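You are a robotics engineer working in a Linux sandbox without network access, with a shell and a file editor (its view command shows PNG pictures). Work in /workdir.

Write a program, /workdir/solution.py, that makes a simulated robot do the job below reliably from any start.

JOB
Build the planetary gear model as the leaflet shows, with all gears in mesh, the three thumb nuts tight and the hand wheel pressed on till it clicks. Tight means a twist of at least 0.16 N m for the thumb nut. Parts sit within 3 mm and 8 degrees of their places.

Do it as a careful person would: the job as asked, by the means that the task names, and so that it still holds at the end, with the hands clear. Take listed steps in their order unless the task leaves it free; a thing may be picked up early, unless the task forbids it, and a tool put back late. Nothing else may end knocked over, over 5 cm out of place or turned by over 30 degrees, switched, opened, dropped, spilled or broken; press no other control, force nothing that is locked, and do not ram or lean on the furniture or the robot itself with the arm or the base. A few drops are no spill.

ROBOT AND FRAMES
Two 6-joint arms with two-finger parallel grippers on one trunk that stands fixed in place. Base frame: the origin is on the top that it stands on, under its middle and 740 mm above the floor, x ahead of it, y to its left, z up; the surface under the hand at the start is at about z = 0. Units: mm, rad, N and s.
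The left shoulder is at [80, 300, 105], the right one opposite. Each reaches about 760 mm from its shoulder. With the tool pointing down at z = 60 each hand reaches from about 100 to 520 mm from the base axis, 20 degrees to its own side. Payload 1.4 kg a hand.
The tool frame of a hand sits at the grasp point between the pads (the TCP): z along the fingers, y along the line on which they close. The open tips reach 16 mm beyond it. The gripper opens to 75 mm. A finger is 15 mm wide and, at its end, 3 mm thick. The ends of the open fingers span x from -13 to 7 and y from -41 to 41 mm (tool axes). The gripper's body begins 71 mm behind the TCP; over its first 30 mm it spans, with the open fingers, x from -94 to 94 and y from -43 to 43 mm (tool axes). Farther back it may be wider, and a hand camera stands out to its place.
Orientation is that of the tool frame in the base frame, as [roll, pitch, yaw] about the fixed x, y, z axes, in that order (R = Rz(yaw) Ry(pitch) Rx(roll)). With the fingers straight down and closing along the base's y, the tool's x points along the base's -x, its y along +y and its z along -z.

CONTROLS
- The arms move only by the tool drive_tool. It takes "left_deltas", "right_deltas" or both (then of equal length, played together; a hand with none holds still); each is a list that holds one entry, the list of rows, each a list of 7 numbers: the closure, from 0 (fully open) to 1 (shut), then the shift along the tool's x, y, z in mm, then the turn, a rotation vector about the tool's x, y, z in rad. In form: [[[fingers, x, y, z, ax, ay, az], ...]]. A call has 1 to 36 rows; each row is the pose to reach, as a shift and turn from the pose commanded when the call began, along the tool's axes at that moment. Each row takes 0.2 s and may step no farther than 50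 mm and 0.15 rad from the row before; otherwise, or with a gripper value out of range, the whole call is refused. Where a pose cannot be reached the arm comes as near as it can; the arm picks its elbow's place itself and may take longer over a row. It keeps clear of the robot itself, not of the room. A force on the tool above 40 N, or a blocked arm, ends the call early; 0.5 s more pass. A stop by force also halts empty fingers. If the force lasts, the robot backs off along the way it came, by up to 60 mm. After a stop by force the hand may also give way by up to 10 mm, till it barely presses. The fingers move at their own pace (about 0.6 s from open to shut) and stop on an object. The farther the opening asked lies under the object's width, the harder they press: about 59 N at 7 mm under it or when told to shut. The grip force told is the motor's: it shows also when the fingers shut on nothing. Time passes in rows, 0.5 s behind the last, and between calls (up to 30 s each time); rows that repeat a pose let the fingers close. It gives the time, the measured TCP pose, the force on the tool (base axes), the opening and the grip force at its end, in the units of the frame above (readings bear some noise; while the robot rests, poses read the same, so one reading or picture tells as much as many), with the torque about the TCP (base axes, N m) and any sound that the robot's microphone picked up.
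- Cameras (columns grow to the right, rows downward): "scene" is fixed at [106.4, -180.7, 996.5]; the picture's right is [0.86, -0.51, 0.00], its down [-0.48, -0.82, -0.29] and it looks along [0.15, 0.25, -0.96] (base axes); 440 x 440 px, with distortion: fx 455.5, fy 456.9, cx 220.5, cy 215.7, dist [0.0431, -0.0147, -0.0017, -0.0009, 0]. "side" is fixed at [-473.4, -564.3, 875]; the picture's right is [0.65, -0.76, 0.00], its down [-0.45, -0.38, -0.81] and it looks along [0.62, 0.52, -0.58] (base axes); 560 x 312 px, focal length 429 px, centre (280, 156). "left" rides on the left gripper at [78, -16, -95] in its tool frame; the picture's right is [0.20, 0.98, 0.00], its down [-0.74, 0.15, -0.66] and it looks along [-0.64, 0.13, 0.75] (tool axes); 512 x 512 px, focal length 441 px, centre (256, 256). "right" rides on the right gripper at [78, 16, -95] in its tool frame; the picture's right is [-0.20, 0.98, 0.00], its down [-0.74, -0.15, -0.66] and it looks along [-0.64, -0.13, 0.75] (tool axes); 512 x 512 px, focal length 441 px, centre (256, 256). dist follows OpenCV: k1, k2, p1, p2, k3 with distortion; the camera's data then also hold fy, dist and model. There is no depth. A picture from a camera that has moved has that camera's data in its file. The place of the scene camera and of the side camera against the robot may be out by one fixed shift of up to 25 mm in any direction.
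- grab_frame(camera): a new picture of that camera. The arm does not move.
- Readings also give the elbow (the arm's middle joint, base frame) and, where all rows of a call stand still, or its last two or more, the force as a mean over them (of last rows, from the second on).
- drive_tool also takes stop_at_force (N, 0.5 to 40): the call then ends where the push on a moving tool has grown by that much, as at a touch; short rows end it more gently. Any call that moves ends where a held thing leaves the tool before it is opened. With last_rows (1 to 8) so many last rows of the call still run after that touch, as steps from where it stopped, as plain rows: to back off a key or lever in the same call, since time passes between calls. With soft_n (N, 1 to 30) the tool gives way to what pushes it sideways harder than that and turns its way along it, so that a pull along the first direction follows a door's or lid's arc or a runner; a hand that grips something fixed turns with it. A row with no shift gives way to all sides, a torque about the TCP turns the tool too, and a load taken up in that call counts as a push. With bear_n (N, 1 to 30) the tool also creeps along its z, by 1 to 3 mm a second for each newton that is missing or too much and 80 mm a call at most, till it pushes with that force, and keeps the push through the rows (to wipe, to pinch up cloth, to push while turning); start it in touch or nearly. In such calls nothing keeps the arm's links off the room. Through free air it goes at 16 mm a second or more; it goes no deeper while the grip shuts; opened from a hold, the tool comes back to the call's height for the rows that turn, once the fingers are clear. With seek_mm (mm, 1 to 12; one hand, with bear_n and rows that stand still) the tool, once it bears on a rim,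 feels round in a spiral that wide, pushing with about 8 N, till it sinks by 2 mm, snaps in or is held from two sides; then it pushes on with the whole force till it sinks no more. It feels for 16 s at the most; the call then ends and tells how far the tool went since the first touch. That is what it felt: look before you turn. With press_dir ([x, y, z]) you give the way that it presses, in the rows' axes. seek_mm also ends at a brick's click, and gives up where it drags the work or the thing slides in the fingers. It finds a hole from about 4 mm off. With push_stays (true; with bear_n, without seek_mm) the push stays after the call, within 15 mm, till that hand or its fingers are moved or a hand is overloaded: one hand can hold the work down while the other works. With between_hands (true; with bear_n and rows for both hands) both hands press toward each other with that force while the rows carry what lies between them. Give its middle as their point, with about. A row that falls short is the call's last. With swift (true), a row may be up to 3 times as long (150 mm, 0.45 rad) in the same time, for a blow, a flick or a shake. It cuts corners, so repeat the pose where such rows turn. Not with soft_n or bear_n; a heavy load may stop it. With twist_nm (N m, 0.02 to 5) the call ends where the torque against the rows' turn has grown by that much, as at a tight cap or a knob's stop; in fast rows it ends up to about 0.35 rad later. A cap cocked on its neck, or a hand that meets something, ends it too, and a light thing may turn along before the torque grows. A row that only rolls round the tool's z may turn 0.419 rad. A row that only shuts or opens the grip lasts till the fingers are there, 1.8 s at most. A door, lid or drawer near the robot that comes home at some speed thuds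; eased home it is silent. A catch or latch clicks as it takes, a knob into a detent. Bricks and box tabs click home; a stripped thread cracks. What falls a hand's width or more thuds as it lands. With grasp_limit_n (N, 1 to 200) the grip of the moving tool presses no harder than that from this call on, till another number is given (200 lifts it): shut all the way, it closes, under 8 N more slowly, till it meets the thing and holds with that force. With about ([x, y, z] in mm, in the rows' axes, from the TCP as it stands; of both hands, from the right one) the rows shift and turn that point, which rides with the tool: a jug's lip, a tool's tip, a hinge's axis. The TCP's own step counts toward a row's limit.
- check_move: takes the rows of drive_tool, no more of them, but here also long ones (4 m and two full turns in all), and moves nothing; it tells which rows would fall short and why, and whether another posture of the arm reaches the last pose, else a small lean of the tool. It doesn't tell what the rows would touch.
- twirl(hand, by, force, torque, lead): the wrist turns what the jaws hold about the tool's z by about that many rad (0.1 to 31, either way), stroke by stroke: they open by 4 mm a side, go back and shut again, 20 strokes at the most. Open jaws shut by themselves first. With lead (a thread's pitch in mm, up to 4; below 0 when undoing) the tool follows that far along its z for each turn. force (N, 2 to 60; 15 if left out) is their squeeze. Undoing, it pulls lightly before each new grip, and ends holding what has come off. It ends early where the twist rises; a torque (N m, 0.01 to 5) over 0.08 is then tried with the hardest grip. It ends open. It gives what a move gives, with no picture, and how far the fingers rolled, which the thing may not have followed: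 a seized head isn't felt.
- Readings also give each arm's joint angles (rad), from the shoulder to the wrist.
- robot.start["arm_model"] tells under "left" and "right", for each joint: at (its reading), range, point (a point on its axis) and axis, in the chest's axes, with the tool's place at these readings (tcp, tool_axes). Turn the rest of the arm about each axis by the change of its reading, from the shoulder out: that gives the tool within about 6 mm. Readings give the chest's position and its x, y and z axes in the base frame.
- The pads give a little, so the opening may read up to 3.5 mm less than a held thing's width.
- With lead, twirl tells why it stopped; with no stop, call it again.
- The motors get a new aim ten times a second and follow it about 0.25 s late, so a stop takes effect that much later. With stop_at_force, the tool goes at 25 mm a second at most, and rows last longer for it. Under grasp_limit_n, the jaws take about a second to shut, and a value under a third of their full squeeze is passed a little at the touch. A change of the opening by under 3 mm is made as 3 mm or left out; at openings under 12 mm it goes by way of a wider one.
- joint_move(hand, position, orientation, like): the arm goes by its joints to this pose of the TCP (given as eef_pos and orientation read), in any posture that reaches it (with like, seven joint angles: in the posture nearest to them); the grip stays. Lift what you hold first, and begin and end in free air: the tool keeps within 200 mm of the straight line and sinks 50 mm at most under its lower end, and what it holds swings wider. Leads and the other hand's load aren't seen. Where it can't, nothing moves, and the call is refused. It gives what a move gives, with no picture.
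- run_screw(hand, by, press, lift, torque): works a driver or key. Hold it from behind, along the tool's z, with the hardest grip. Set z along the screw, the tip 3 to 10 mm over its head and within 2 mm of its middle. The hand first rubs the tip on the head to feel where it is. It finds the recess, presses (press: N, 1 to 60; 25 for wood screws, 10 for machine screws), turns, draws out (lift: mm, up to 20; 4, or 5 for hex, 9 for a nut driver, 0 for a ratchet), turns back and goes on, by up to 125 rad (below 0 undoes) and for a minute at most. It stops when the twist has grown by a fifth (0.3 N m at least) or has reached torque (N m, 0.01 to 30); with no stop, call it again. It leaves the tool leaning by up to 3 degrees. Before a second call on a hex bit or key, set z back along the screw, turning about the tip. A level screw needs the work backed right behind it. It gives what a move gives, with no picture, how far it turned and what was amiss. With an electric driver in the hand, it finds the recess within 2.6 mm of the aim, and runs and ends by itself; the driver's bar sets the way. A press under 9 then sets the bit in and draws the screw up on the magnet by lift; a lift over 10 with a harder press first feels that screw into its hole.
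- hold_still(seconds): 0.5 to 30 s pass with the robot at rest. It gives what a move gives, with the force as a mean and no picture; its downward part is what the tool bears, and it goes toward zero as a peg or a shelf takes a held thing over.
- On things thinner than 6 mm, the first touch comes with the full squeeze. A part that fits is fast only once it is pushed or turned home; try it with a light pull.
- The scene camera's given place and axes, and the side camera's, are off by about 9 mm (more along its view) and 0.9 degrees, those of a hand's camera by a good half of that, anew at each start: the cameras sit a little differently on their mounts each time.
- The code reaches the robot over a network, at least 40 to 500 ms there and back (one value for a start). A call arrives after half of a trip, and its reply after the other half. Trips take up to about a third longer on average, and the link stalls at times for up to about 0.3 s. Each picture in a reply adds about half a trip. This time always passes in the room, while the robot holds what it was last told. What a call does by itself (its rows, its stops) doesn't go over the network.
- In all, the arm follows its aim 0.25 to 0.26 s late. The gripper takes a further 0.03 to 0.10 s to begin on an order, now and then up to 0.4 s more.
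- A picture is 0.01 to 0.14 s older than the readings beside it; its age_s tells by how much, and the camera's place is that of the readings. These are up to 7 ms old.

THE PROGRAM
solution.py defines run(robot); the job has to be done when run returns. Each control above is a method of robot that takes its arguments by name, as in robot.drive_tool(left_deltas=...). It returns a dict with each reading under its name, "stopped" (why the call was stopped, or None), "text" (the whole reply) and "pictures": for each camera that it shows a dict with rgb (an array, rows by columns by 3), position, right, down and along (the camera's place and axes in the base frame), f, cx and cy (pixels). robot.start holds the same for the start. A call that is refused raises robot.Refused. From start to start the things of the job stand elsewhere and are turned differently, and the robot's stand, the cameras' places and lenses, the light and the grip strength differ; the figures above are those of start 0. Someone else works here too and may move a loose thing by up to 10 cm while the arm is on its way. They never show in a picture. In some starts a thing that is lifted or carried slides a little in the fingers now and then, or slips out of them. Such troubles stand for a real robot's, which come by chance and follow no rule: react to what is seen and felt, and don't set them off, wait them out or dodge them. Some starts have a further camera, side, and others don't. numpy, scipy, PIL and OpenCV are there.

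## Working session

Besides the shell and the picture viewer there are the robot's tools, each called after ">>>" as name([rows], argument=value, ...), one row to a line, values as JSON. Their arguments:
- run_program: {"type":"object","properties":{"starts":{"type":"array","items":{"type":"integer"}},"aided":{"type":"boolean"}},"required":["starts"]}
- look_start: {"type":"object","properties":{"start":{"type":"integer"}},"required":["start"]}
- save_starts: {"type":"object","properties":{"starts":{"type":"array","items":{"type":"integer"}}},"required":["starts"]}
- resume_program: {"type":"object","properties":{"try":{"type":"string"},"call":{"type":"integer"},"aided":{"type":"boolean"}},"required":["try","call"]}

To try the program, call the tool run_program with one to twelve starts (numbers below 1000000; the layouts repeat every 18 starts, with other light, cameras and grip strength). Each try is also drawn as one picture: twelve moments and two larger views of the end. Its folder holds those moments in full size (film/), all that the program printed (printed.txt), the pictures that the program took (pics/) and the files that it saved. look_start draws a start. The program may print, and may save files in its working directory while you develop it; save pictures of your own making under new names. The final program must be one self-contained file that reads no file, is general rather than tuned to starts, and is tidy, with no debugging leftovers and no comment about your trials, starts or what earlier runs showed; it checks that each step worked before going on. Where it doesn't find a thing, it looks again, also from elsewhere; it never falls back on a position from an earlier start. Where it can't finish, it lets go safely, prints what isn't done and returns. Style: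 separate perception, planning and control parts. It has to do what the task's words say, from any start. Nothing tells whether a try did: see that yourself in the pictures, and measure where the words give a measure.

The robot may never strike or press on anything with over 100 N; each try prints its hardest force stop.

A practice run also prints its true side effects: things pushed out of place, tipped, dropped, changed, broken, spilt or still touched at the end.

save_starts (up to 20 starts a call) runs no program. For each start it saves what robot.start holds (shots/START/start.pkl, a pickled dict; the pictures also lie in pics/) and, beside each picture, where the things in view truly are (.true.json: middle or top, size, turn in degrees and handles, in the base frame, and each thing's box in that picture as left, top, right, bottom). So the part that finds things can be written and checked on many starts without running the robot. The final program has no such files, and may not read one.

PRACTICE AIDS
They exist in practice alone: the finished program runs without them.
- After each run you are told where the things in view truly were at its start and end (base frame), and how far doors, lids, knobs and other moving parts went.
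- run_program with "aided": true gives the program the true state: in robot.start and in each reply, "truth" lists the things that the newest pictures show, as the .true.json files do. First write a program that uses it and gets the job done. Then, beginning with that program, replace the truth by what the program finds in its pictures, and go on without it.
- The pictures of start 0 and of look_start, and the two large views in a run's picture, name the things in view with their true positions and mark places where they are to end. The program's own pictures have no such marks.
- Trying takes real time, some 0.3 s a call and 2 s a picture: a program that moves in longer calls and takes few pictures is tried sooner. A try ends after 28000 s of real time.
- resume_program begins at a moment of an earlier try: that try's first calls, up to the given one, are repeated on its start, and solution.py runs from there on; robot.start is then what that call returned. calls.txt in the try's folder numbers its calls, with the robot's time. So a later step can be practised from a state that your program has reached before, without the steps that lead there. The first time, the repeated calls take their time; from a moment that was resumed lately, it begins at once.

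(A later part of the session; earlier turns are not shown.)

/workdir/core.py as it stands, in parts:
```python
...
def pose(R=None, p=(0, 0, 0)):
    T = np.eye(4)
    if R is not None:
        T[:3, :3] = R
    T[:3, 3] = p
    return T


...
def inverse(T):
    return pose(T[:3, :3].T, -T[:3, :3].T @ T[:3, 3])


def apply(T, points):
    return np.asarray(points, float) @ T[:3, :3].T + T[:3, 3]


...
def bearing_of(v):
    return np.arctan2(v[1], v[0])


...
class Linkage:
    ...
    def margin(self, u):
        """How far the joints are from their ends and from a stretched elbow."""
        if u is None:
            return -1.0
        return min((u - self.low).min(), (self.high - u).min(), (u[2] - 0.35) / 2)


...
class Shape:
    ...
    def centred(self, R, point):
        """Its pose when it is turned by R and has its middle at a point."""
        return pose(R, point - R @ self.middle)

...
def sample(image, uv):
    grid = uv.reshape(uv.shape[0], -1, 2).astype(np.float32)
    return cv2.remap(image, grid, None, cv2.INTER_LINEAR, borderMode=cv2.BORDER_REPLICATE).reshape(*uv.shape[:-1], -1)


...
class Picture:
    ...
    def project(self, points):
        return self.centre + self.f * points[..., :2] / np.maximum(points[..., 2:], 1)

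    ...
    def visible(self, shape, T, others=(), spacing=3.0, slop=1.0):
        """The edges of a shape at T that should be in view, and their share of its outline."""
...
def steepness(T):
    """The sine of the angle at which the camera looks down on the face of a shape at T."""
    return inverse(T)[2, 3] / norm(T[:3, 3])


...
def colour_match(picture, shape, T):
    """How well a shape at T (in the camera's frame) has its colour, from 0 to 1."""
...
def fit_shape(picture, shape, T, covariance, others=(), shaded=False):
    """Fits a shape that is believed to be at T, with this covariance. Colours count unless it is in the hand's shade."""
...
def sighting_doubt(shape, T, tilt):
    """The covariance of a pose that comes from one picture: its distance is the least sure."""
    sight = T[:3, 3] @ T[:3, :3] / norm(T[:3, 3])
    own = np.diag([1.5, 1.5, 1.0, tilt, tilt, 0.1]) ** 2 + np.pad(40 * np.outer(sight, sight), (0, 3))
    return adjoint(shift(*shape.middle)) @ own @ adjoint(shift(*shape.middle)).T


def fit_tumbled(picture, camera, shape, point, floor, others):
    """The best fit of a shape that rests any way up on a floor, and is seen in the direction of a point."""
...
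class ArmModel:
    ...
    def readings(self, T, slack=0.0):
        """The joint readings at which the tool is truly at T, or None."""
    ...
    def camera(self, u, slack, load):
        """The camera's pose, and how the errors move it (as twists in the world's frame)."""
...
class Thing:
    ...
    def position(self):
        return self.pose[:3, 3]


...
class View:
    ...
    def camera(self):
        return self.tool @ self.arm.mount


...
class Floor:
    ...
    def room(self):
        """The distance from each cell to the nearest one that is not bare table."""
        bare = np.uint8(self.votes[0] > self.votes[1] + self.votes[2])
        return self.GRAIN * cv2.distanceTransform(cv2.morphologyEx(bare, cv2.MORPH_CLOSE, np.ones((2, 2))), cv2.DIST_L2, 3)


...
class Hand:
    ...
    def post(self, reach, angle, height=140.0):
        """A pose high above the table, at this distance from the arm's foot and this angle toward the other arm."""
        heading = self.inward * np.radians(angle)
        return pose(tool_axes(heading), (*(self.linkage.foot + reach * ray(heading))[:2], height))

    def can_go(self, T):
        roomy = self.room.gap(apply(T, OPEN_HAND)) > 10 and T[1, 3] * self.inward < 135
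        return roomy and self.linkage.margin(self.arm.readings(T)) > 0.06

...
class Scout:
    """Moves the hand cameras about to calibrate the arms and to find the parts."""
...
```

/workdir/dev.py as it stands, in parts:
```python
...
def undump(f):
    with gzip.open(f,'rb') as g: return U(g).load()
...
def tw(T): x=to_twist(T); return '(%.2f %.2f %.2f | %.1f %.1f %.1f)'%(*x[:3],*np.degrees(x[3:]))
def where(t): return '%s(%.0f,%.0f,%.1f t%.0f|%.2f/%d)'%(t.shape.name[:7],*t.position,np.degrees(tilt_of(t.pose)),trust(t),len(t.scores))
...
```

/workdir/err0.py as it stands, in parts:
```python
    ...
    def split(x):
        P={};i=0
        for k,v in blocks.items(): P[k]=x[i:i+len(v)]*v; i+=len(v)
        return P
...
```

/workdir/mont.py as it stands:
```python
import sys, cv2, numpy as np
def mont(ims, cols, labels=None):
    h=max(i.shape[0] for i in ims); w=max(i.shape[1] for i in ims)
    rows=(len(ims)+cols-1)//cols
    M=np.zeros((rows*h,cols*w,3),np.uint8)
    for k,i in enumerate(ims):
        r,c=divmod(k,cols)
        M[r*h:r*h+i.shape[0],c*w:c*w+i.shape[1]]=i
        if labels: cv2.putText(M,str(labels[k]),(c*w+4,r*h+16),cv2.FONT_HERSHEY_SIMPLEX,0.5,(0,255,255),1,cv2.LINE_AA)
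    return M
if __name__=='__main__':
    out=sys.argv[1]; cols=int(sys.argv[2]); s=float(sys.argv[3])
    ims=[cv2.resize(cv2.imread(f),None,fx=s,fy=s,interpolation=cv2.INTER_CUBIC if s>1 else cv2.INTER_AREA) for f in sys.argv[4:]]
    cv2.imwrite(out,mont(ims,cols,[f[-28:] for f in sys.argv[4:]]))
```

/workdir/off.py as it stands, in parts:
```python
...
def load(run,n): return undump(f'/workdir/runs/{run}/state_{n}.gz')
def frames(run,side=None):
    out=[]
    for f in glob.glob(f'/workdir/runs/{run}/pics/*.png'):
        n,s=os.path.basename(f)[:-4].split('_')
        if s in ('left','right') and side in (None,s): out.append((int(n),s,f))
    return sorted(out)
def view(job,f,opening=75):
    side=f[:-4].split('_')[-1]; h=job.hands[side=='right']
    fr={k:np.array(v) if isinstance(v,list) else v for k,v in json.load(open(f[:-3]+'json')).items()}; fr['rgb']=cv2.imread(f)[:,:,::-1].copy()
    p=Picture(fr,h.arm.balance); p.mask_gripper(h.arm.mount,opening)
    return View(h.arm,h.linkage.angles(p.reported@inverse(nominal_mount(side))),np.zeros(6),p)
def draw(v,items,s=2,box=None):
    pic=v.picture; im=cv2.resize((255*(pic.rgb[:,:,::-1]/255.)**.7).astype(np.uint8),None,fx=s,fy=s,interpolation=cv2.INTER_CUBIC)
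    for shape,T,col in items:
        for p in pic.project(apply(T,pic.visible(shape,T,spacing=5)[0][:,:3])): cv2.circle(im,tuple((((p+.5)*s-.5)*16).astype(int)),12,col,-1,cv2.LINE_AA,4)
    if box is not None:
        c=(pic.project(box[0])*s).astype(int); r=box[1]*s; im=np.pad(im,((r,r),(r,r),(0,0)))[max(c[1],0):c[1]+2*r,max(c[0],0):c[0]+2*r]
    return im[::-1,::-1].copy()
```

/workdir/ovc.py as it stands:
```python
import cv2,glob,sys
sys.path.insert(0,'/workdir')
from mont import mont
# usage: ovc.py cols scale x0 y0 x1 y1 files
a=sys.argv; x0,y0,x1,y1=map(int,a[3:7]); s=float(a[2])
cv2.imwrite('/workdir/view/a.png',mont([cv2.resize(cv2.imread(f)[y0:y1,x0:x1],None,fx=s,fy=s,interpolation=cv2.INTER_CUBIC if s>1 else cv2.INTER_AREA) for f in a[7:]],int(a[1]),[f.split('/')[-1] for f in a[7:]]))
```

```bash
cd /workdir; sed -n '/^\[182\] =====/,/^\[200\]/p' runs/035_start57/log.txt | cut -c1-200; sed -n '/^\[263\] take/,/^\[279\]/p' runs/035_start63/log.txt | cut -c1-200; echo; grep -v "  move\|\] look\|  grip" runs/035_start59/log.txt | sed -n 1,32p | cut -c1-420
```

```text
[182] ===== bearing on post 1  t=302 cpu=74 real=457 mem=268
[182] take right bearing(334,-162,14.0 t0|2.43/14) cost 2.3  tilt 0.20
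[184] look right jit (0.19 -0.41 -0.17 | 0.1 0.0 0.1) BASE -1.00 slee:0.76 thum:0.73 bear:0.81 slee:0.76 slee:0.74 bear:0.72
[185]   move [1.3 0.7 0.6] F [0.5 0.5 0.9]
[186] look right jit (0.12 -0.59 -0.17 | 0.1 0.0 0.1) BASE -1.00 slee:0.74 thum:0.73 slee:0.73 slee:0.72 bear:0.72
[187]   grip 32.0  F[-0.4 -0.5  0.5] T[0.03 0.   0.  ] w32.4
[188]   move [-0.7 -0.3 -0.7] F [1.3 0.8 0.6]
[189]   move [1.1 0.2 0.8] F [-0.4 -0.1  0.4]
[190]   move [ 0.3 -0.5 -0.6] F [1.6 0.6 0.5]
[191]   grip 0.0  F[-0.3  0.3 -0.5] T[-0.01 -0.02  0.04] w20.8
[192]   move [ 0.2  0.3 -1.3] F [ 0.7 -0.4 -0.9] (-11.52 -210.43 27.79 | -0.0 -0.0 -10.0)
[193] !! drive_tool stopped in row 6 (right hand): the held thing left the tool; the commanded pose is now the measured one []
[193] TEXT drive_tool ['heard: thud'] ['stopped', 'text', 'time', "right joints allow a turn about the tool's z of", 'heard', 'stopped in row 6 (right hand)', 'pictures']
[193] TROUBLE ('the bearing has slipped from the fingers', array([359.31, -43.8 , 111.2 ])) <- build advance bring mount travel follow note
bearing on post 1: the bearing has slipped from the fingers
[193] ##### recover bearing on post 1 [359.31 -43.8  111.2 ] t=316 cpu=75 real=473 mem=268
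[196]   grip 75.0  F[ 0.2  0.7 -0.4] T[-0.03  0.03 -0.04] w75.1
[197]   grip 75.0  F[-0.9 -0.4 -0.3] T[0.03 0.01 0.01] w74.5
[200] look left jit (0.04 -0.57 -0.16 | 0.0 -0.0 0.1) BASE 0.52 slee:0.59 thum:0.64
[263] take left thumb n(186,2,0.0 t0|1.00/1) cost 1.0  tilt 0.00
[268] look left jit (0.01 -0.03 0.22 | 0.0 0.1 0.0) BASE -1.00 spac:0.74 spac:0.71 thum:0.64
[269]   move [1.8 0.2 0.2] F [ 0.  -0.4  0.4]
[270] look left jit (0.01 0.17 0.08 | 0.0 0.1 -0.0) BASE -1.00 spac:0.69 thum:0.65
[271]   grip 34.0  F[-1.2  1.5 -0.2] T[ 0.01 -0.01 -0.04] w34.2
[272]   move [ 0.2  0.4 -1.1] F [ 0.3 -0.8  0.7]
[273]   move [-0.4 -0.   2. ] F [0.  0.3 1. ]
[274]   move [-0.2  0.2 -0.7] F [-0.3  0.6 -1.4]
[275]   grip 0.0  F[-0.6  1.2  0.5] T[ 0.   -0.01  0.02] w23.2
[276]   move [ 0.6 -1.2 -0.7] F [-0.4  0.6 -1.2] (-142.70 -139.03 13.67 | 0.3 -0.1 103.2)
[278] !! drive_tool stopped in row 7 (left hand): the held thing left the tool; the commanded pose is now the measured one []
[278] TEXT drive_tool ['stopped in row 7 (left hand): the held thing left the tool; the commanded pose is now the measured one'] ['stopped', 'text', 'time', "left joints allow a turn about the tool's 
[278] TROUBLE ('the thumb nut has slipped from the fingers', array([299.72,  71.73, 112.5 ])) <- build advance bring mount travel follow note
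thumb nut on post 1: the thumb nut has slipped from the fingers
[278] ##### recover thumb nut on post 1 [299.72  71.73 112.5 ] t=340 cpu=71 real=469 mem=234
[281]   grip 75.0  F[0.  0.8 0.8] T[ 0.02 -0.05  0.  ] w75.1
[282]   grip 75.0  F[ 0.7 -0.2 -0.4] T[-0.03 -0.05 -0.03] w74.9
[284] look left jit (-0.05 0.40 0.29 | -0.0 0.0 -0.0) BASE 0.56 
[284] search (array([299.72,  71.73, 112.5 ]), (0.0,)) []
[284] ##### recovered bearing(334,-5,14.1 t0|2.85/15) bearing(334,-65,14.2 t0|2.49/15) bearing(335,-125,14.3 t0|4.49/18) bridge(411,307,19.7 t0|2.52/12) hand wh(417,-186,6.2 t0|4.22/13) planet (362,33
[284] ===== thumb nut on post 1  t=347 cpu=71 real=475 mem=234
[284] take left thumb n(452,-64,5.4 t0|0.74/3) cost 3.3  tilt 0.40
[286] look left jit (0.06 -0.00 0.16 | -0.0 -0.0 0.0) BASE -1.00 thum:0.65
[287]   move [ 0.   0.8 -3. ] F [ 1.4 -1.7  0. ]
[288] look left jit (-0.12 0.21 0.20 | -0.0 0.0 0.0) BASE -1.00 slee:0.60 thum:0.69
[289]   grip 34.0  F[ 0.3 -0.6  0.8] T[-0.01  0.    0.01] w34.0
[290]   move [-0.8  1.4 -1.6] F [ 0.8 -1.5  0.2]
[291]   move [ 0.4 -0.3  3.1] F [-1.4  0.9  0.4]
[292]   move [ 0.   0.2 -1.7] F [ 2.3 -1.6  0.2]
[293]   grip 0.0  F[ 1.4 -0.8  0.2] T[0.04 0.01 0.01] w23.0
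[294]   move [ 0.8 -0.7  2.2] F [ 0.   0.  -0.5] (119.86 -213.13 21.81 | -0.4 -0.3 -2.0)
[296] look left jit (0.05 0.01 0.10 | -0.0 0.0 0.0) BASE 0.63 
[296]  held 0.67 seen 0.62 (0.98 -0.25 0.90 | 0.2 -0.1 0.0) part in base (35.91 2.15 66.33 | 0.8 0.8 0.4)
[297]   move [0.8 0.6 0.4] F [1.8 0.  0. ] (36.67 0.75 60.46 | 0.2 -0.2 0.2)
[298]   move [-0.4 -0.3  0.2] F [0.8 1.  0. ] (35.37 -0.18 54.17 | -0.2 -0.0 0.0)
[299] look left jit (-0.42 0.48 -0.23 | -0.0 -0.0 -0.0) BASE 0.63 
[299]  held 0.68 seen 0.62 (0.92 -0.24 0.93 | 0.2 -0.1 0.0) part in base (36.50 0.09 54.89 | -0.1 -0.3 0.1)
[300]   move [-0.9 -0.4 -0.4] F [ 0.9 -0.2  0. ] (35.02 -0.35 53.83 | -0.4 0.1 -0.1)
[301]   move [ 0.5 -0.9  0.4] F [-0.2 -0.7 -0.6] (35.94 -0.96 54.37 | -0.1 0.0 -0.4)
[302]   move [-0.7  0.  -0.7] F [ 0.1  0.1 -0.4] (35.03 -0.20 53.38 | -0.0 0.1 -0.3)
[303] look left jit (-0.06 -0.26 -0.05 | 0.0 -0.0 0.0) BASE 0.61 
[303]  held 0.65 seen 0.62 (0.98 -0.35 0.88 | -0.1 0.0 -0.0) part in base (34.33 -1.01 53.00 | -0.3 0.3 -0.4)
[304]   move [ 0.5 -0.4  1.2] F [ 0.5 -0.9 -0.2] (35.86 -0.71 54.88 | -0.3 -0.1 -0.0)
[305]   move [ 0.1  0.4 -0.4] F [0.  0.1 0.9] (35.89 0.40 53.82 | 0.1 -0.0 0.1)
[306] look left jit (-0.17 -0.16 -0.10 | 0.0 -0.0 -0.0) BASE 0.62 
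[306]  held 0.66 seen 0.61 (0.87 -0.35 0.90 | -0.1 0.2 -0.0) part in base (35.94 0.47 53.87 | 0.3 0.1 0.2)
[307]   press 4 3.5s F[-1.1  0.6  3.9] T[-0.14  0.09 -0.03] w23.2 (35.27 0.27 46.13 | 0.1 0.3 0.2)
[308]   grip 31.2  F[0.1 0.  1. ] T[ 0.03  0.01 -0.03] w31.1
[309]   move [ 1.9 -0.8 -1.6] F [-0.3 -0.1 -0.1]
[310] look left jit (0.18 -0.24 -0.01 | 0.0 0.0 0.0) BASE 0.59 
[310]  ONPIN thumb nut z 46.28 (seat 39) 0.72 seen 1.00
[310] ===== thumb nut on post 1 placed z 46.28 t=381 cpu=73 real=524 mem=265
[311] END t=384 cpu=73 real=527 mem=265

[75] !! drive_tool None ['right hand out of reach, approached as far as the arm can']
[75] TEXT drive_tool ["right hand out of reach, approached as far as the arm can: row 1 (row 1: the arm would meet the robot's body; short by 15.0 mm and 0.035 rad)"] ['stopped', 'text', 'time', 'right hand out of reach, approached as far as the arm can', "right joints allow a turn about the tool's z of", 'pictures']
[83] confirm spacer(481,17,31.2 t32|0.73/8) ring ge(438,336,5.8 t0|0.52/2) spacer(555,208,-5.9 t31|0.04/1) bridge(549,-122,-16.8 t33|0.08/3)
[103]   -> ring ge(442,336,6.0 t0|1.50/6) spacer(484,19,36.9 t32|0.04/2) spacer(566,202,-15.4 t39|0.10/2)
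[103] search () ['sun gear']
[147] confirm sun gea(596,-93,15.1 t94|0.04/1)
[151]   ->
[158] base (335.91 33.89 25.47 | -0.2 0.2 -1.7) bench [ -2.26 412.6   91.53] 3.0 lacking ['sun gear'] bearing(345,-109,13.8 t0|2.25/14) bearing(343,-169,14.1 t0|2.60/11) bearing(341,-229,14.1 t0|1.31/8) bridge(435,200,20.1 t0|3.60/14) hand wh(420,-294,6.3 t0|2.02/6) planet (312,246,6.0 t0|1.81/8) planet (315,318,6.0 t0|2.16/8) planet (318,390,6.0 t0|1.53/8) ring ge(444,336,6.0 t0|2.23/9) sleeve(403,-112,6.0 t0|3.88/1
[158] ===== spacer on the centre pin  t=272 cpu=73 real=423 mem=234
[158] take right spacer(287,-107,5.9 t0|2.33/9) cost 2.0  tilt 0.20
[170]  held 0.64 seen 0.62 (0.25 -0.05 0.44 | -0.7 0.0 0.0) part in base (3.90 0.93 67.25 | -0.7 -0.0 0.3)
[176]  held 0.55 seen 0.63 (0.21 -0.02 0.44 | -0.7 0.2 -0.0) part in base (2.41 -1.45 30.59 | -0.2 0.2 -0.1)
[178]  held 0.57 seen 0.63 (0.22 -0.02 0.40 | -0.8 0.3 -0.0) part in base (3.21 -0.56 31.52 | 0.2 -0.2 -0.0)
[179]   press 7 5.5s F[-1.6 -1.3  7.8] T[-0.05  0.09 -0.03] w16.2 (3.14 -0.40 26.62 | 0.3 -0.3 -0.1)
[182]  held 0.61 seen 0.63 (0.17 -0.03 0.44 | -1.0 0.5 0.0) part in base (2.82 -0.89 32.16 | -0.3 0.3 -0.0)
[183]   press 7 5.5s F[-1.  -1.8  5.5] T[-0.02  0.    0.01] w16.2 (3.04 0.22 27.06 | -0.1 0.1 -0.0)
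[187]  held 0.60 seen 0.62 (0.26 0.09 0.31 | -1.1 0.5 -0.0) part in base (2.81 -0.91 31.03 | 0.0 0.0 -0.0)
[188]   press 7 5.4s F[ 0.1  0.2 10.1] T[0.   0.01 0.01] w16.2 (2.69 -0.74 26.13 | 0.3 -0.2 -0.0)
[193]  held 0.57 seen 0.62 (0.20 0.05 0.35 | -1.2 0.6 -0.0) part in base (3.35 -0.10 31.36 | -0.0 -0.0 0.0)
[194]   press 7 5.4s F[-1.9 -2.8  5.1] T[-0.05 -0.01  0.02] w16.2 (3.36 0.31 26.81 | 0.3 -0.3 -0.0)
[198]  held 0.61 seen 0.62 (0.20 -0.00 0.40 | -1.5 0.7 0.0) part in base (2.36 -0.61 32.30 | -0.5 0.1 -0.1)
[199]   press 7 5.5s F[-0.8 -0.4  6.1] T[-0.05 -0.01 -0.04] w16.2 (0.95 -0.55 -0.76 | -0.3 0.2 -0.1)
[202]  ONPIN spacer z -0.77 (seat -0) 0.78 seen 0.53
[202] ===== spacer on the centre pin placed z -0.77 t=358 cpu=76 real=547 mem=335
[202] ===== sun gear  t=358 cpu=76 real=547 mem=335
[202] TROUBLE ('no sun gear is to be seen',) <- build advance bring choose
sun gear: no sun gear is to be seen
[202] ##### recover sun gear None t=358 cpu=76 real=547 mem=335
[209]  ONPIN sun gear None 0.07 seen 0.91
[211]  ONPIN sun gear None 0.09 seen 1.00
[213]  ONPIN sun gear None 0.05 seen 0.92
[213] search (None, (0.0, 0.8, -0.8)) ['sun gear']
```

```bash
cd /workdir; sed -n '/^\[164\]/,/^\[263\] take/p' runs/035_start63/log.txt | grep -v "  move\|\] look" | cut -c1-200 | head; echo ...; grep -v "  move\|\] look" runs/035_start63/log.txt | sed -n '/ base /,/=====/p' | cut -c1-200; sed -n 184,196p runs/035_start57/calls.txt | cut -c1-200
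```

```text
[164]   -> thumb n(170,-241,0.4 t1|0.96/5) thumb n(451,-64,5.4 t0|0.74/3)
[164] ===== thumb nut on post 1  t=277 cpu=70 real=394 mem=234
[229] take right thumb n(170,-241,0.4 t1|0.96/5) cost 5.6 RELAY [186.   2.   0.] tilt 0.01
[235]   grip 34.0  F[ 0.3  0.1 -0.6] T[ 0.   -0.01 -0.01] w34.6
[238]   grip 0.0  F[-1.1 -0.7  1.7] T[-0.01 -0.03  0.01] w23.0
[239] set_down [186.   2.   0.] 5.572068355091915
[243]  held 0.69 seen 0.64 (0.27 -0.29 0.06 | -0.3 -0.0 0.0) part in base (-144.28 -139.00 -3.98 | -0.1 -0.5 102.8)
[246]   grip 31.0  F[-0.2 -0.1 -0.3] T[-0.05 -0.02 -0.02] w31.0
[263] take left thumb n(186,2,0.0 t0|1.00/1) cost 1.0  tilt 0.00
...
[132] base (324.37 145.46 25.15 | -0.0 0.1 1.8) bench [ -0.09 411.45  91.85] 3.0 lacking [] bearing(333,-4,14.0 t0|2.18/13) bearing(334,-64,14.1 t0|1.78/12) bearing(334,-124,14.2 t0|3.41/13) bridge(41
[132] take right thumb n(343,-234,3.1 t25|1.79/9) cost 0.0  tilt 0.16
[138]   grip 34.0  F[1.2 0.1 0.3] T[0.03 0.03 0.01] w34.2
[142]   grip 0.0  F[-1.5 -1.4  1.4] T[-0.01 -0.01  0.  ] w23.0
[143] set_down [ 177.72 -242.52    9.62] 0
[146]  held 0.70 seen 0.67 (0.10 -0.01 0.09 | 0.2 -0.7 -0.0) part in base (-159.23 -382.27 5.92 | 43.1 69.0 99.4)
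[149]   grip 31.0  F[0.  0.5 0.6] T[-0.01  0.01  0.01] w31.0
[151]   grip 75.0  F[0.4 0.1 0.2] T[-0.01  0.01 -0.02] w74.5
[151] search (array([ 176.32, -242.74,   12.08]),) ['thumb nut']
[154] confirm thumb n(170,-241,1.7 t0|0.27/1) thumb n(448,-66,7.1 t1|0.21/1)
[164]   -> thumb n(170,-241,0.4 t1|0.96/5) thumb n(451,-64,5.4 t0|0.74/3)
[164] ===== thumb nut on post 1  t=277 cpu=70 real=394 mem=234
[243]  held 0.69 seen 0.64 (0.27 -0.29 0.06 | -0.3 -0.0 0.0) part in base (-144.28 -139.00 -3.98 | -0.1 -0.5 102.8)
[246]   grip 31.0  F[-0.2 -0.1 -0.3] T[-0.05 -0.02 -0.02] w31.0
[263] take left thumb n(186,2,0.0 t0|1.00/1) cost 1.0  tilt 0.00
[271]   grip 34.0  F[-1.2  1.5 -0.2] T[ 0.01 -0.01 -0.04] w34.2
[275]   grip 0.0  F[-0.6  1.2  0.5] T[ 0.   -0.01  0.02] w23.2
[278] !! drive_tool stopped in row 7 (left hand): the held thing left the tool; the commanded pose is now the measured one []
[278] TEXT drive_tool ['stopped in row 7 (left hand): the held thing left the tool; the commanded pose is now the measured one'] ['stopped', 'text', 'time', "left joints allow a turn about the tool's 
[278] TROUBLE ('the thumb nut has slipped from the fingers', array([299.72,  71.73, 112.5 ])) <- build advance bring mount travel follow note
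thumb nut on post 1: the thumb nut has slipped from the fingers
[278] ##### recover thumb nut on post 1 [299.72  71.73 112.5 ] t=340 cpu=71 real=469 mem=234
[281]   grip 75.0  F[0.  0.8 0.8] T[ 0.02 -0.05  0.  ] w75.1
[282]   grip 75.0  F[ 0.7 -0.2 -0.4] T[-0.03 -0.05 -0.03] w74.9
[284] search (array([299.72,  71.73, 112.5 ]), (0.0,)) []
[284] ##### recovered bearing(334,-5,14.1 t0|2.85/15) bearing(334,-65,14.2 t0|2.49/15) bearing(335,-125,14.3 t0|4.49/18) bridge(411,307,19.7 t0|2.52/12) hand wh(417,-186,6.2 t0|4.22/13) planet (362,33
[284] ===== thumb nut on post 1  t=347 cpu=71 real=475 mem=234
[296]  held 0.67 seen 0.62 (0.98 -0.25 0.90 | 0.2 -0.1 0.0) part in base (35.91 2.15 66.33 | 0.8 0.8 0.4)
[299]  held 0.68 seen 0.62 (0.92 -0.24 0.93 | 0.2 -0.1 0.0) part in base (36.50 0.09 54.89 | -0.1 -0.3 0.1)
[303]  held 0.65 seen 0.62 (0.98 -0.35 0.88 | -0.1 0.0 -0.0) part in base (34.33 -1.01 53.00 | -0.3 0.3 -0.4)
[306]  held 0.66 seen 0.61 (0.87 -0.35 0.90 | -0.1 0.2 -0.0) part in base (35.94 0.47 53.87 | 0.3 0.1 0.2)
[307]   press 4 3.5s F[-1.1  0.6  3.9] T[-0.14  0.09 -0.03] w23.2 (35.27 0.27 46.13 | 0.1 0.3 0.2)
[308]   grip 31.2  F[0.1 0.  1. ] T[ 0.03  0.01 -0.03] w31.1
[310]  ONPIN thumb nut z 46.28 (seat 39) 0.72 seen 1.00
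[310] ===== thumb nut on post 1 placed z 46.28 t=381 cpu=73 real=524 mem=265
184 303.9 s grab_frame
185 306.3 s drive_tool
186 306.5 s grab_frame
187 308.0 s drive_tool
188 309.0 s drive_tool
189 310.6 s drive_tool
190 311.6 s drive_tool
191 312.7 s drive_tool
192 314.3 s drive_tool
193 316.2 s drive_tool
194 317.5 s hold_still
195 318.9 s hold_still
196 319.9 s drive_tool
```

```bash
cd /workdir; sed -n '/^\[158\] =====/,/^\[184\]/p' runs/035_start59/log.txt | cut -c1-200; grep " base " runs/035_start59/log.txt | head -1 | cut -c1-900; cat runs/035_start59/printed.txt | head -40 | cut -c1-250; ls shots | tr '\n' ' '
```

```text
[158] ===== spacer on the centre pin  t=272 cpu=73 real=423 mem=234
[158] take right spacer(287,-107,5.9 t0|2.33/9) cost 2.0  tilt 0.20
[161] look right jit (0.19 0.29 0.63 | 0.3 -0.1 -0.1) BASE 0.53 slee:0.79 thum:0.76 bear:0.75 spac:0.67 spac:0.80
[162]   move [-1.5 -0.3 -0.5] F [-0.4 -0.1  1.4]
[163] look right jit (0.00 -0.21 0.29 | 0.1 0.1 -0.1) BASE 0.63 spac:0.86 spac:0.78
[164]   grip 28.0  F[-0.8 -0.3  0.3] T[0.01 0.04 0.01] w28.3
[165]   move [0.4 0.5 0.9] F [-0.2  0.7  0.3]
[166]   move [0.1 0.3 0.5] F [0.7 1.  0.5]
[167]   grip 0.0  F[0.3 0.4 0.7] T[-0.04  0.01 -0.01] w16.2
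[168]   move [ 0.   0.5 -2.3] F [ 0.3  0.6 -1. ] (-45.37 -142.57 17.10 | 0.4 -0.1 1.6)
[170] look right jit (0.01 0.02 0.33 | 0.0 -0.0 -0.0) BASE 0.66 
[170]  held 0.64 seen 0.62 (0.25 -0.05 0.44 | -0.7 0.0 0.0) part in base (3.90 0.93 67.25 | -0.7 -0.0 0.3)
[171]   move [ 0.1 -0.8 -2.3] F [1.5 2.2 0.7] (2.98 -1.42 34.64 | -0.7 0.3 -0.6)
[172]   move [-0.1 -0.9  0.2] F [0.3 0.3 0.2] (2.99 -1.24 31.21 | 0.2 -0.4 -0.3)
[173]   move [0.2 0.4 3. ] F [ 0.1 -0.9  0. ] (3.01 -0.22 34.09 | 0.0 -0.0 -0.2)
[174]   move [-0.5 -0.5 -1.8] F [ 0.4  0.9 -0.1] (2.39 -0.92 30.14 | -0.1 0.1 -0.1)
[175]   move [-0.3 -0.4  0. ] F [0.7 0.8 0.1] (2.46 -1.01 30.75 | -0.1 0.1 -0.1)
[176] look right jit (0.17 -0.12 0.35 | 0.1 0.0 0.0) BASE 0.67 
[176]  held 0.55 seen 0.63 (0.21 -0.02 0.44 | -0.7 0.2 -0.0) part in base (2.41 -1.45 30.59 | -0.2 0.2 -0.1)
[177]   move [0.  0.4 0.4] F [-0.2  0.1  0.6] (2.80 -0.22 31.28 | 0.1 -0.1 -0.0)
[178] look right jit (0.14 -0.23 0.20 | 0.1 -0.0 0.0) BASE 0.66 
[178]  held 0.57 seen 0.63 (0.22 -0.02 0.40 | -0.8 0.3 -0.0) part in base (3.21 -0.56 31.52 | 0.2 -0.2 -0.0)
[179]   press 7 5.5s F[-1.6 -1.3  7.8] T[-0.05  0.09 -0.03] w16.2 (3.14 -0.40 26.62 | 0.3 -0.3 -0.1)
[180]   move [-0.3 -0.2 -3.9] F [0.5 0.4 0.9] (2.57 -0.61 33.05 | -0.1 0.1 -0.1)
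[181]   move [-0.2 -0.3  0.4] F [ 0.6 -1.4 -0.3] (2.57 -0.78 31.96 | -0.2 0.2 -0.1)
[182] look right jit (-0.10 -0.31 0.11 | 0.0 -0.0 0.0) BASE 0.67 
[182]  held 0.61 seen 0.63 (0.17 -0.03 0.44 | -1.0 0.5 0.0) part in base (2.82 -0.89 32.16 | -0.3 0.3 -0.0)
[183]   press 7 5.5s F[-1.  -1.8  5.5] T[-0.02  0.    0.01] w16.2 (3.04 0.22 27.06 | -0.1 0.1 -0.0)
[184]   move [-0.6 -1.1 -3.4] F [0.9 1.3 0.7] (2.24 -1.55 33.58 | -0.2 0.3 -0.0)
[158] base (335.91 33.89 25.47 | -0.2 0.2 -1.7) bench [ -2.26 412.6   91.53] 3.0 lacking ['sun gear'] bearing(345,-109,13.8 t0|2.25/14) bearing(343,-169,14.1 t0|2.60/11) bearing(341,-229,14.1 t0|1.31/8) bridge(435,200,20.1 t0|3.60/14) hand wh(420,-294,6.3 t0|2.02/6) planet (312,246,6.0 t0|1.81/8) planet (315,318,6.0 t0|2.16/8) planet (318,390,6.0 t0|1.53/8) ring ge(444,336,6.0 t0|2.23/9) sleeve(403,-112,6.0 t0|3.88/17) sleeve(401,-172,6.0 t0|3.27/13) sleeve(399,-231,6.2 t0|2.73/11) spacer(285,-167,6.1 t0|2.15/8) spacer(287,-107,5.9 t0|2.33/9) spacer(283,-227,6.2 t0|2.30/8) spacer(281,-287,6.1 t0|1.55/5) spacer(481,19,38.1 t32|0.24/5) thumb n(463,-114,5.1 t0|2.27/11) thumb n(458,-234,5.5 t0|1.92/9) thumb n(487,-350,1.1 t6|1.00/4)
left: 0 [] troubles 3 t=689 cpu=105 real=906 mem=335
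0 1 10 11 12 13 14 15 16 17 2 3 4 5 6 7 8 9 
```

```bash
cd /workdir; cd runs/035_start59/ov; ls | head -40 | tr '\n' ' '; python3 /workdir/ovc.py 5 0.33 0 0 1024 1024 $(ls *look.jpg | head -20)
```

```text
0011_look.jpg 0013_look.jpg 0015_look.jpg 0017_look.jpg 0019_look.jpg 0021_look.jpg 0023_look.jpg 0025_look.jpg 0027_look.jpg 0029_look.jpg 0031_look.jpg 0033_look.jpg 0035_look.jpg 0046_look.jpg 0048_look.jpg 0050_look.jpg 0052_look.jpg 0054_look.jpg 0056_look.jpg 0058_look.jpg 0060_look.jpg 0062_look.jpg 0064_look.jpg 0066_look.jpg 0068_look.jpg 0070_look.jpg 0072_look.jpg 0074_look.jpg 0077_look.jpg 0079_look.jpg 0081_look.jpg 0083_look.jpg 0086_look.jpg 0088_look.jpg 0090_look.jpg 0092_look.jpg 0094_look.jpg 0096_look.jpg 0099_look.jpg 0101_look.jpg 
```

View /workdir/view/a.png

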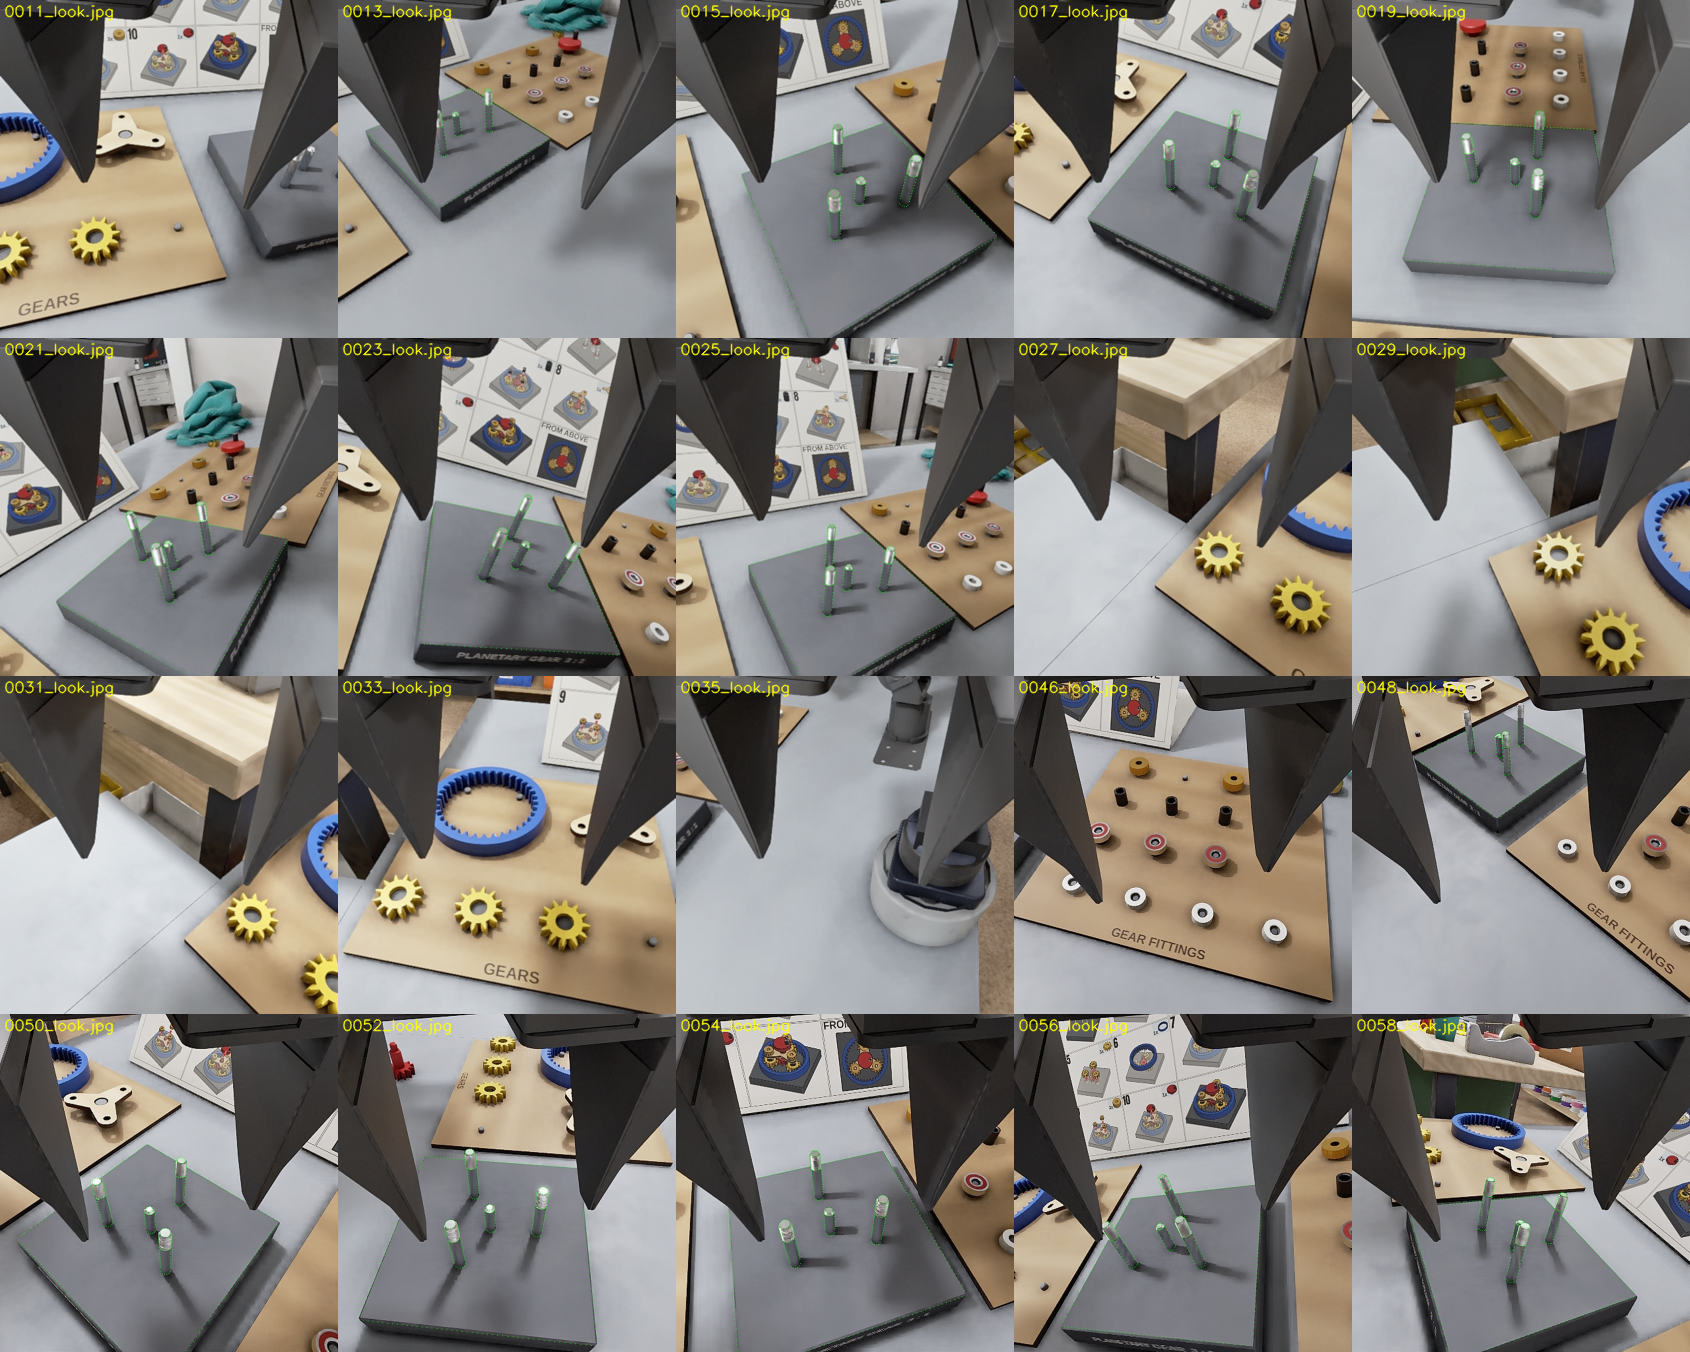

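```bash
cd /workdir; cat > o6.py <<'E'
from off import *
import sys
for run in ['035_start59','035_start56','035_start58','035_start63','035_start55']:
    f=sorted(glob.glob(f'runs/{run}/state_*.gz'),key=lambda f:int(f.split('_')[-1][:-3]))[0]
    job=undump(f); print(run,f,job.scene.room.bench[:3,3],job.scene.room.doubt)
    for h in job.hands:
        print(' ',h.side,'off',np.degrees(h.arm.offset))
        o=[]
        for r,a in Scout.SWEEP:
            T=h.post(r,a); u=h.arm.readings(T)
            m=np.r_[u-h.linkage.low,h.linkage.high-u] if u is not None else [-1]
            o.append('%s%s m%.2f(%d) g%.0f'%((r,a),'' if h.can_go(T) else 'XX',h.linkage.margin(u),np.argmin(m),h.room.gap(apply(T,OPEN_HAND))))
        print('   ',' | '.join(o))
    print([where(t) for t in job.scene.parts if t.shape is SUN])
print(h.linkage.low,h.linkage.high,h.linkage.lengths,h.linkage.hand,h.linkage.foot)
E
python3 o6.py; grep "take.*sun" runs/035_start59/log.txt
```

```text
035_start59 runs/035_start59/state_158.gz [333.65 446.49 117.  ] 3.0
  left off [-1.88 -0.52 -1.5  -3.18 -1.25  0.6 ]
    (340, 50)XX m-0.06(9) g201 | (340, 25)XX m-0.05(9) g104 | (340, 0)XX m-0.04(9) g81 | (320, -20)XX m-0.00(9) g-19 | (220, -35) m0.06(9) g43 | (220, 0) m0.06(9) g81 | (220, 85) m0.06(9) g261 | (120, 105)XX m-0.01(9) g236 | (120, 55)XX m-0.01(9) g193 | (120, 5)XX m-0.02(9) g98 | (120, -45)XX m-0.03(9) g92
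  right off [-2.48  0.3   2.34  1.52  0.83  2.03]
    (340, 50) m0.11(9) g201 | (340, 25) m0.11(9) g104 | (340, 0) m0.11(9) g102 | (320, -20) m0.13(9) g71 | (220, -35) m0.19(9) g46 | (220, 0) m0.19(9) g201 | (220, 85) m0.19(9) g381 | (120, 105) m0.10(9) g277 | (120, 55) m0.08(9) g260 | (120, 5) m0.09(9) g211 | (120, -45) m0.10(9) g82
[]
035_start56 runs/035_start56/state_104.gz [329.94 463.74 117.  ] 22.0
  left off [-0.7  -0.19 -0.78  1.55 -0.34 -1.07]
    (340, 50) m0.07(9) g197 | (340, 25) m0.07(9) g101 | (340, 0) m0.07(9) g78 | (320, -20)XX m0.11(9) g-20 | (220, -35) m0.18(9) g27 | (220, 0) m0.18(9) g79 | (220, 85) m0.18(9) g260 | (120, 105) m0.09(9) g213 | (120, 55) m0.09(9) g177 | (120, 5) m0.09(9) g94 | (120, -45) m0.09(9) g75
  right off [ 0.07 -2.13 -0.83  4.7  -2.92 -2.08]
    (340, 50) m0.13(9) g197 | (340, 25) m0.14(9) g101 | (340, 0) m0.14(9) g101 | (320, -20) m0.17(9) g54 | (220, -35) m0.24(9) g29 | (220, 0) m0.24(9) g184 | (220, 85) m0.23(9) g364 | (120, 105) m0.15(9) g260 | (120, 55) m0.14(9) g243 | (120, 5) m0.14(9) g194 | (120, -45) m0.15(9) g64
[]
035_start58 runs/035_start58/state_119.gz [313.37 450.05 117.  ] 22.0
  left off [ 0.12  0.5  -0.01  0.49 -1.04  3.76]
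    (340, 50) m0.06(9) g180 | (340, 25) m0.06(9) g84 | (340, 0) m0.06(9) g61 | (320, -20)XX m0.10(9) g-34 | (220, -35) m0.16(9) g13 | (220, 0) m0.16(9) g72 | (220, 85) m0.16(9) g246 | (120, 105) m0.07(9) g196 | (120, 55) m0.07(9) g163 | (120, 5) m0.07(9) g80 | (120, -45) m0.07(9) g75
  right off [-0.38  0.6   2.76 -0.08  1.34 -0.26]
    (340, 50) m0.06(9) g180 | (340, 25) m0.07(9) g84 | (340, 0) m0.07(9) g87 | (320, -20) m0.11(9) g68 | (220, -35) m0.17(9) g43 | (220, 0) m0.17(9) g181 | (220, 85) m0.17(9) g378 | (120, 105) m0.09(9) g274 | (120, 55) m0.09(9) g257 | (120, 5) m0.08(9) g208 | (120, -45) m0.07(9) g78
['sun gea(155,239,-0.0 t0|0.68/4)']
035_start63 runs/035_start63/state_164.gz [324.28 556.91 117.  ] 3.0
  left off [ 0.41  1.64  0.17  1.85  0.72 -0.22]
    (340, 50) m0.12(9) g191 | (340, 25) m0.12(9) g95 | (340, 0) m0.12(9) g73 | (320, -20) m0.15(9) g75 | (220, -35) m0.21(9) g64 | (220, 0) m0.21(9) g192 | (220, 85) m0.21(9) g372 | (120, 105) m0.12(9) g273 | (120, 55) m0.11(9) g251 | (120, 5) m0.11(9) g202 | (120, -45) m0.12(9) g110
  right off [ 0.51  0.31  0.21 -0.42  0.08  0.49]
    (340, 50)XX m0.04(9) g191 | (340, 25)XX m0.04(9) g105 | (340, 0)XX m0.04(9) g90 | (320, -20)XX m0.08(9) g-39 | (220, -35)XX m0.15(9) g-65 | (220, 0) m0.15(9) g90 | (220, 85) m0.15(9) g271 | (120, 105) m0.06(9) g167 | (120, 55) m0.07(9) g150 | (120, 5) m0.07(9) g101 | (120, -45)XX m0.06(9) g-29
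['sun gea(176,423,0.0 t0|0.88/6)']
035_start55 runs/035_start55/state_122.gz [317.56 443.3  117.  ] 3.0
  left off [-0.02  0.56 -0.49  1.22  0.21  1.29]
    (340, 50) m0.08(9) g185 | (340, 25) m0.08(9) g88 | (340, 0) m0.07(9) g66 | (320, -20)XX m0.11(9) g-22 | (220, -35) m0.18(9) g28 | (220, 0) m0.18(9) g78 | (220, 85) m0.17(9) g258 | (120, 105) m0.08(9) g220 | (120, 55) m0.08(9) g177 | (120, 5) m0.09(9) g93 | (120, -45) m0.09(9) g76
  right off [ 0.36 -0.51  0.79  0.73 -0.58  1.93]
    (340, 50) m0.07(9) g185 | (340, 25) m0.07(9) g88 | (340, 0) m0.08(9) g86 | (320, -20) m0.11(9) g74 | (220, -35) m0.17(9) g49 | (220, 0) m0.17(9) g186 | (220, 85) m0.17(9) g384 | (120, 105) m0.09(9) g281 | (120, 55) m0.08(9) g263 | (120, 5) m0.08(9) g214 | (120, -45) m0.07(9) g85
['sun gea(134,187,0.1 t0|0.27/5)']
[-2.58 -3.11 -0.21 -2.87 -1.54 -2.06] [3.02 0.49 2.81 0.21 1.54 2.06] [264.06 252.24  73.93] [ 44.08  -0.02 166.31] [  60.  -300.1  105.1]
[346] take left sun gea(169,305,-0.9 t0|0.27/1) cost 6.0  tilt 0.20
[368] take left sun gea(270,257,6.0 t0|0.42/3) cost 2.1  tilt 0.20
```

```bash
cd /workdir; cat > o7.py <<'E'
from off import *
from mont import mont
run='035_start58'; job=load(run,135); fr={n:f for n,s,f in frames(run)}
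print(sorted(fr)[55:90])
import sys
ks=sorted(fr)
def at(call):
    calls=[l.split() for l in open(f'runs/{run}/calls.txt')]
    return fr.get(call)
v=view(job,fr[124]); t=min((t for t in job.scene.parts if t.shape is NUT),key=lambda t:t.position[1])
T=inverse(v.camera)@t.pose; f=fit_shape(v.picture,NUT,T,np.diag([2,2,2,.02,.02,.02])**2,shaded=True); print(f.score,colour_match(v.picture,NUT,f.pose),steepness(f.pose))
uv=v.picture.project(apply(f.pose,arc(12,10,3,bearing_of(inverse(f.pose)[:3,3]),1.8)[:,:3])); print(sample(v.picture.image,uv[None])[0])
ims=[]
for n in (161,163,165,167):
    v=view(job,fr[n]); T=inverse(v.camera)@NUT.centred(rx(PI),np.array([411,-129,11.]))
    f=fit_shape(v.picture,NUT,T,sighting_doubt(NUT,T,.02),shaded=True); print(n,f.score,colour_match(v.picture,NUT,f.pose),tw(v.camera@f.pose))
    g=fit_tumbled(v.picture,v.camera,NUT,np.array([411,-129,12.]),2,[]); print('   tumbled',g.score,tw(v.camera@g.pose))
    ims+=[draw(v,[(NUT,f.pose,(0,255,0))],5,(f.pose[:3,3][None][0:1]*1,40)[0:0] or (f.pose[:3,3][None],40)) if 0 else None]
    im=cv2.resize(v.picture.rgb[:,:,::-1],None,fx=5,fy=5,interpolation=cv2.INTER_CUBIC)
    for p in v.picture.project(apply(f.pose,v.picture.visible(NUT,f.pose)[0][:,:3])): cv2.circle(im,tuple(((p+.5)*5).astype(int)),1,(0,255,0),-1)
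    c=(v.picture.project(f.pose[:3,3])*5).astype(int); ims[-1]=np.pad(im,((200,200),(200,200),(0,0)))[c[1]:c[1]+400,c[0]:c[0]+400][::-1,::-1].copy()
cv2.imwrite('view/a.png',np.hstack(ims))
E
python3 o7.py
```

```text
[139, 143, 145, 149, 151, 159, 161, 163, 165, 168, 181, 183, 187, 190, 192, 194, 197, 199, 201, 204, 208, 210, 212, 214, 217, 220, 223, 227, 230, 233, 236, 240, 243, 245, 249]Traceback (most recent call last):
  File "/workdir/o7.py", line 10, in <module>
    v=view(job,fr[124]); t=min((t for t in job.scene.parts if t.shape is NUT),key=lambda t:t.position[1])
               ~~^^^^^
KeyError: 124
```

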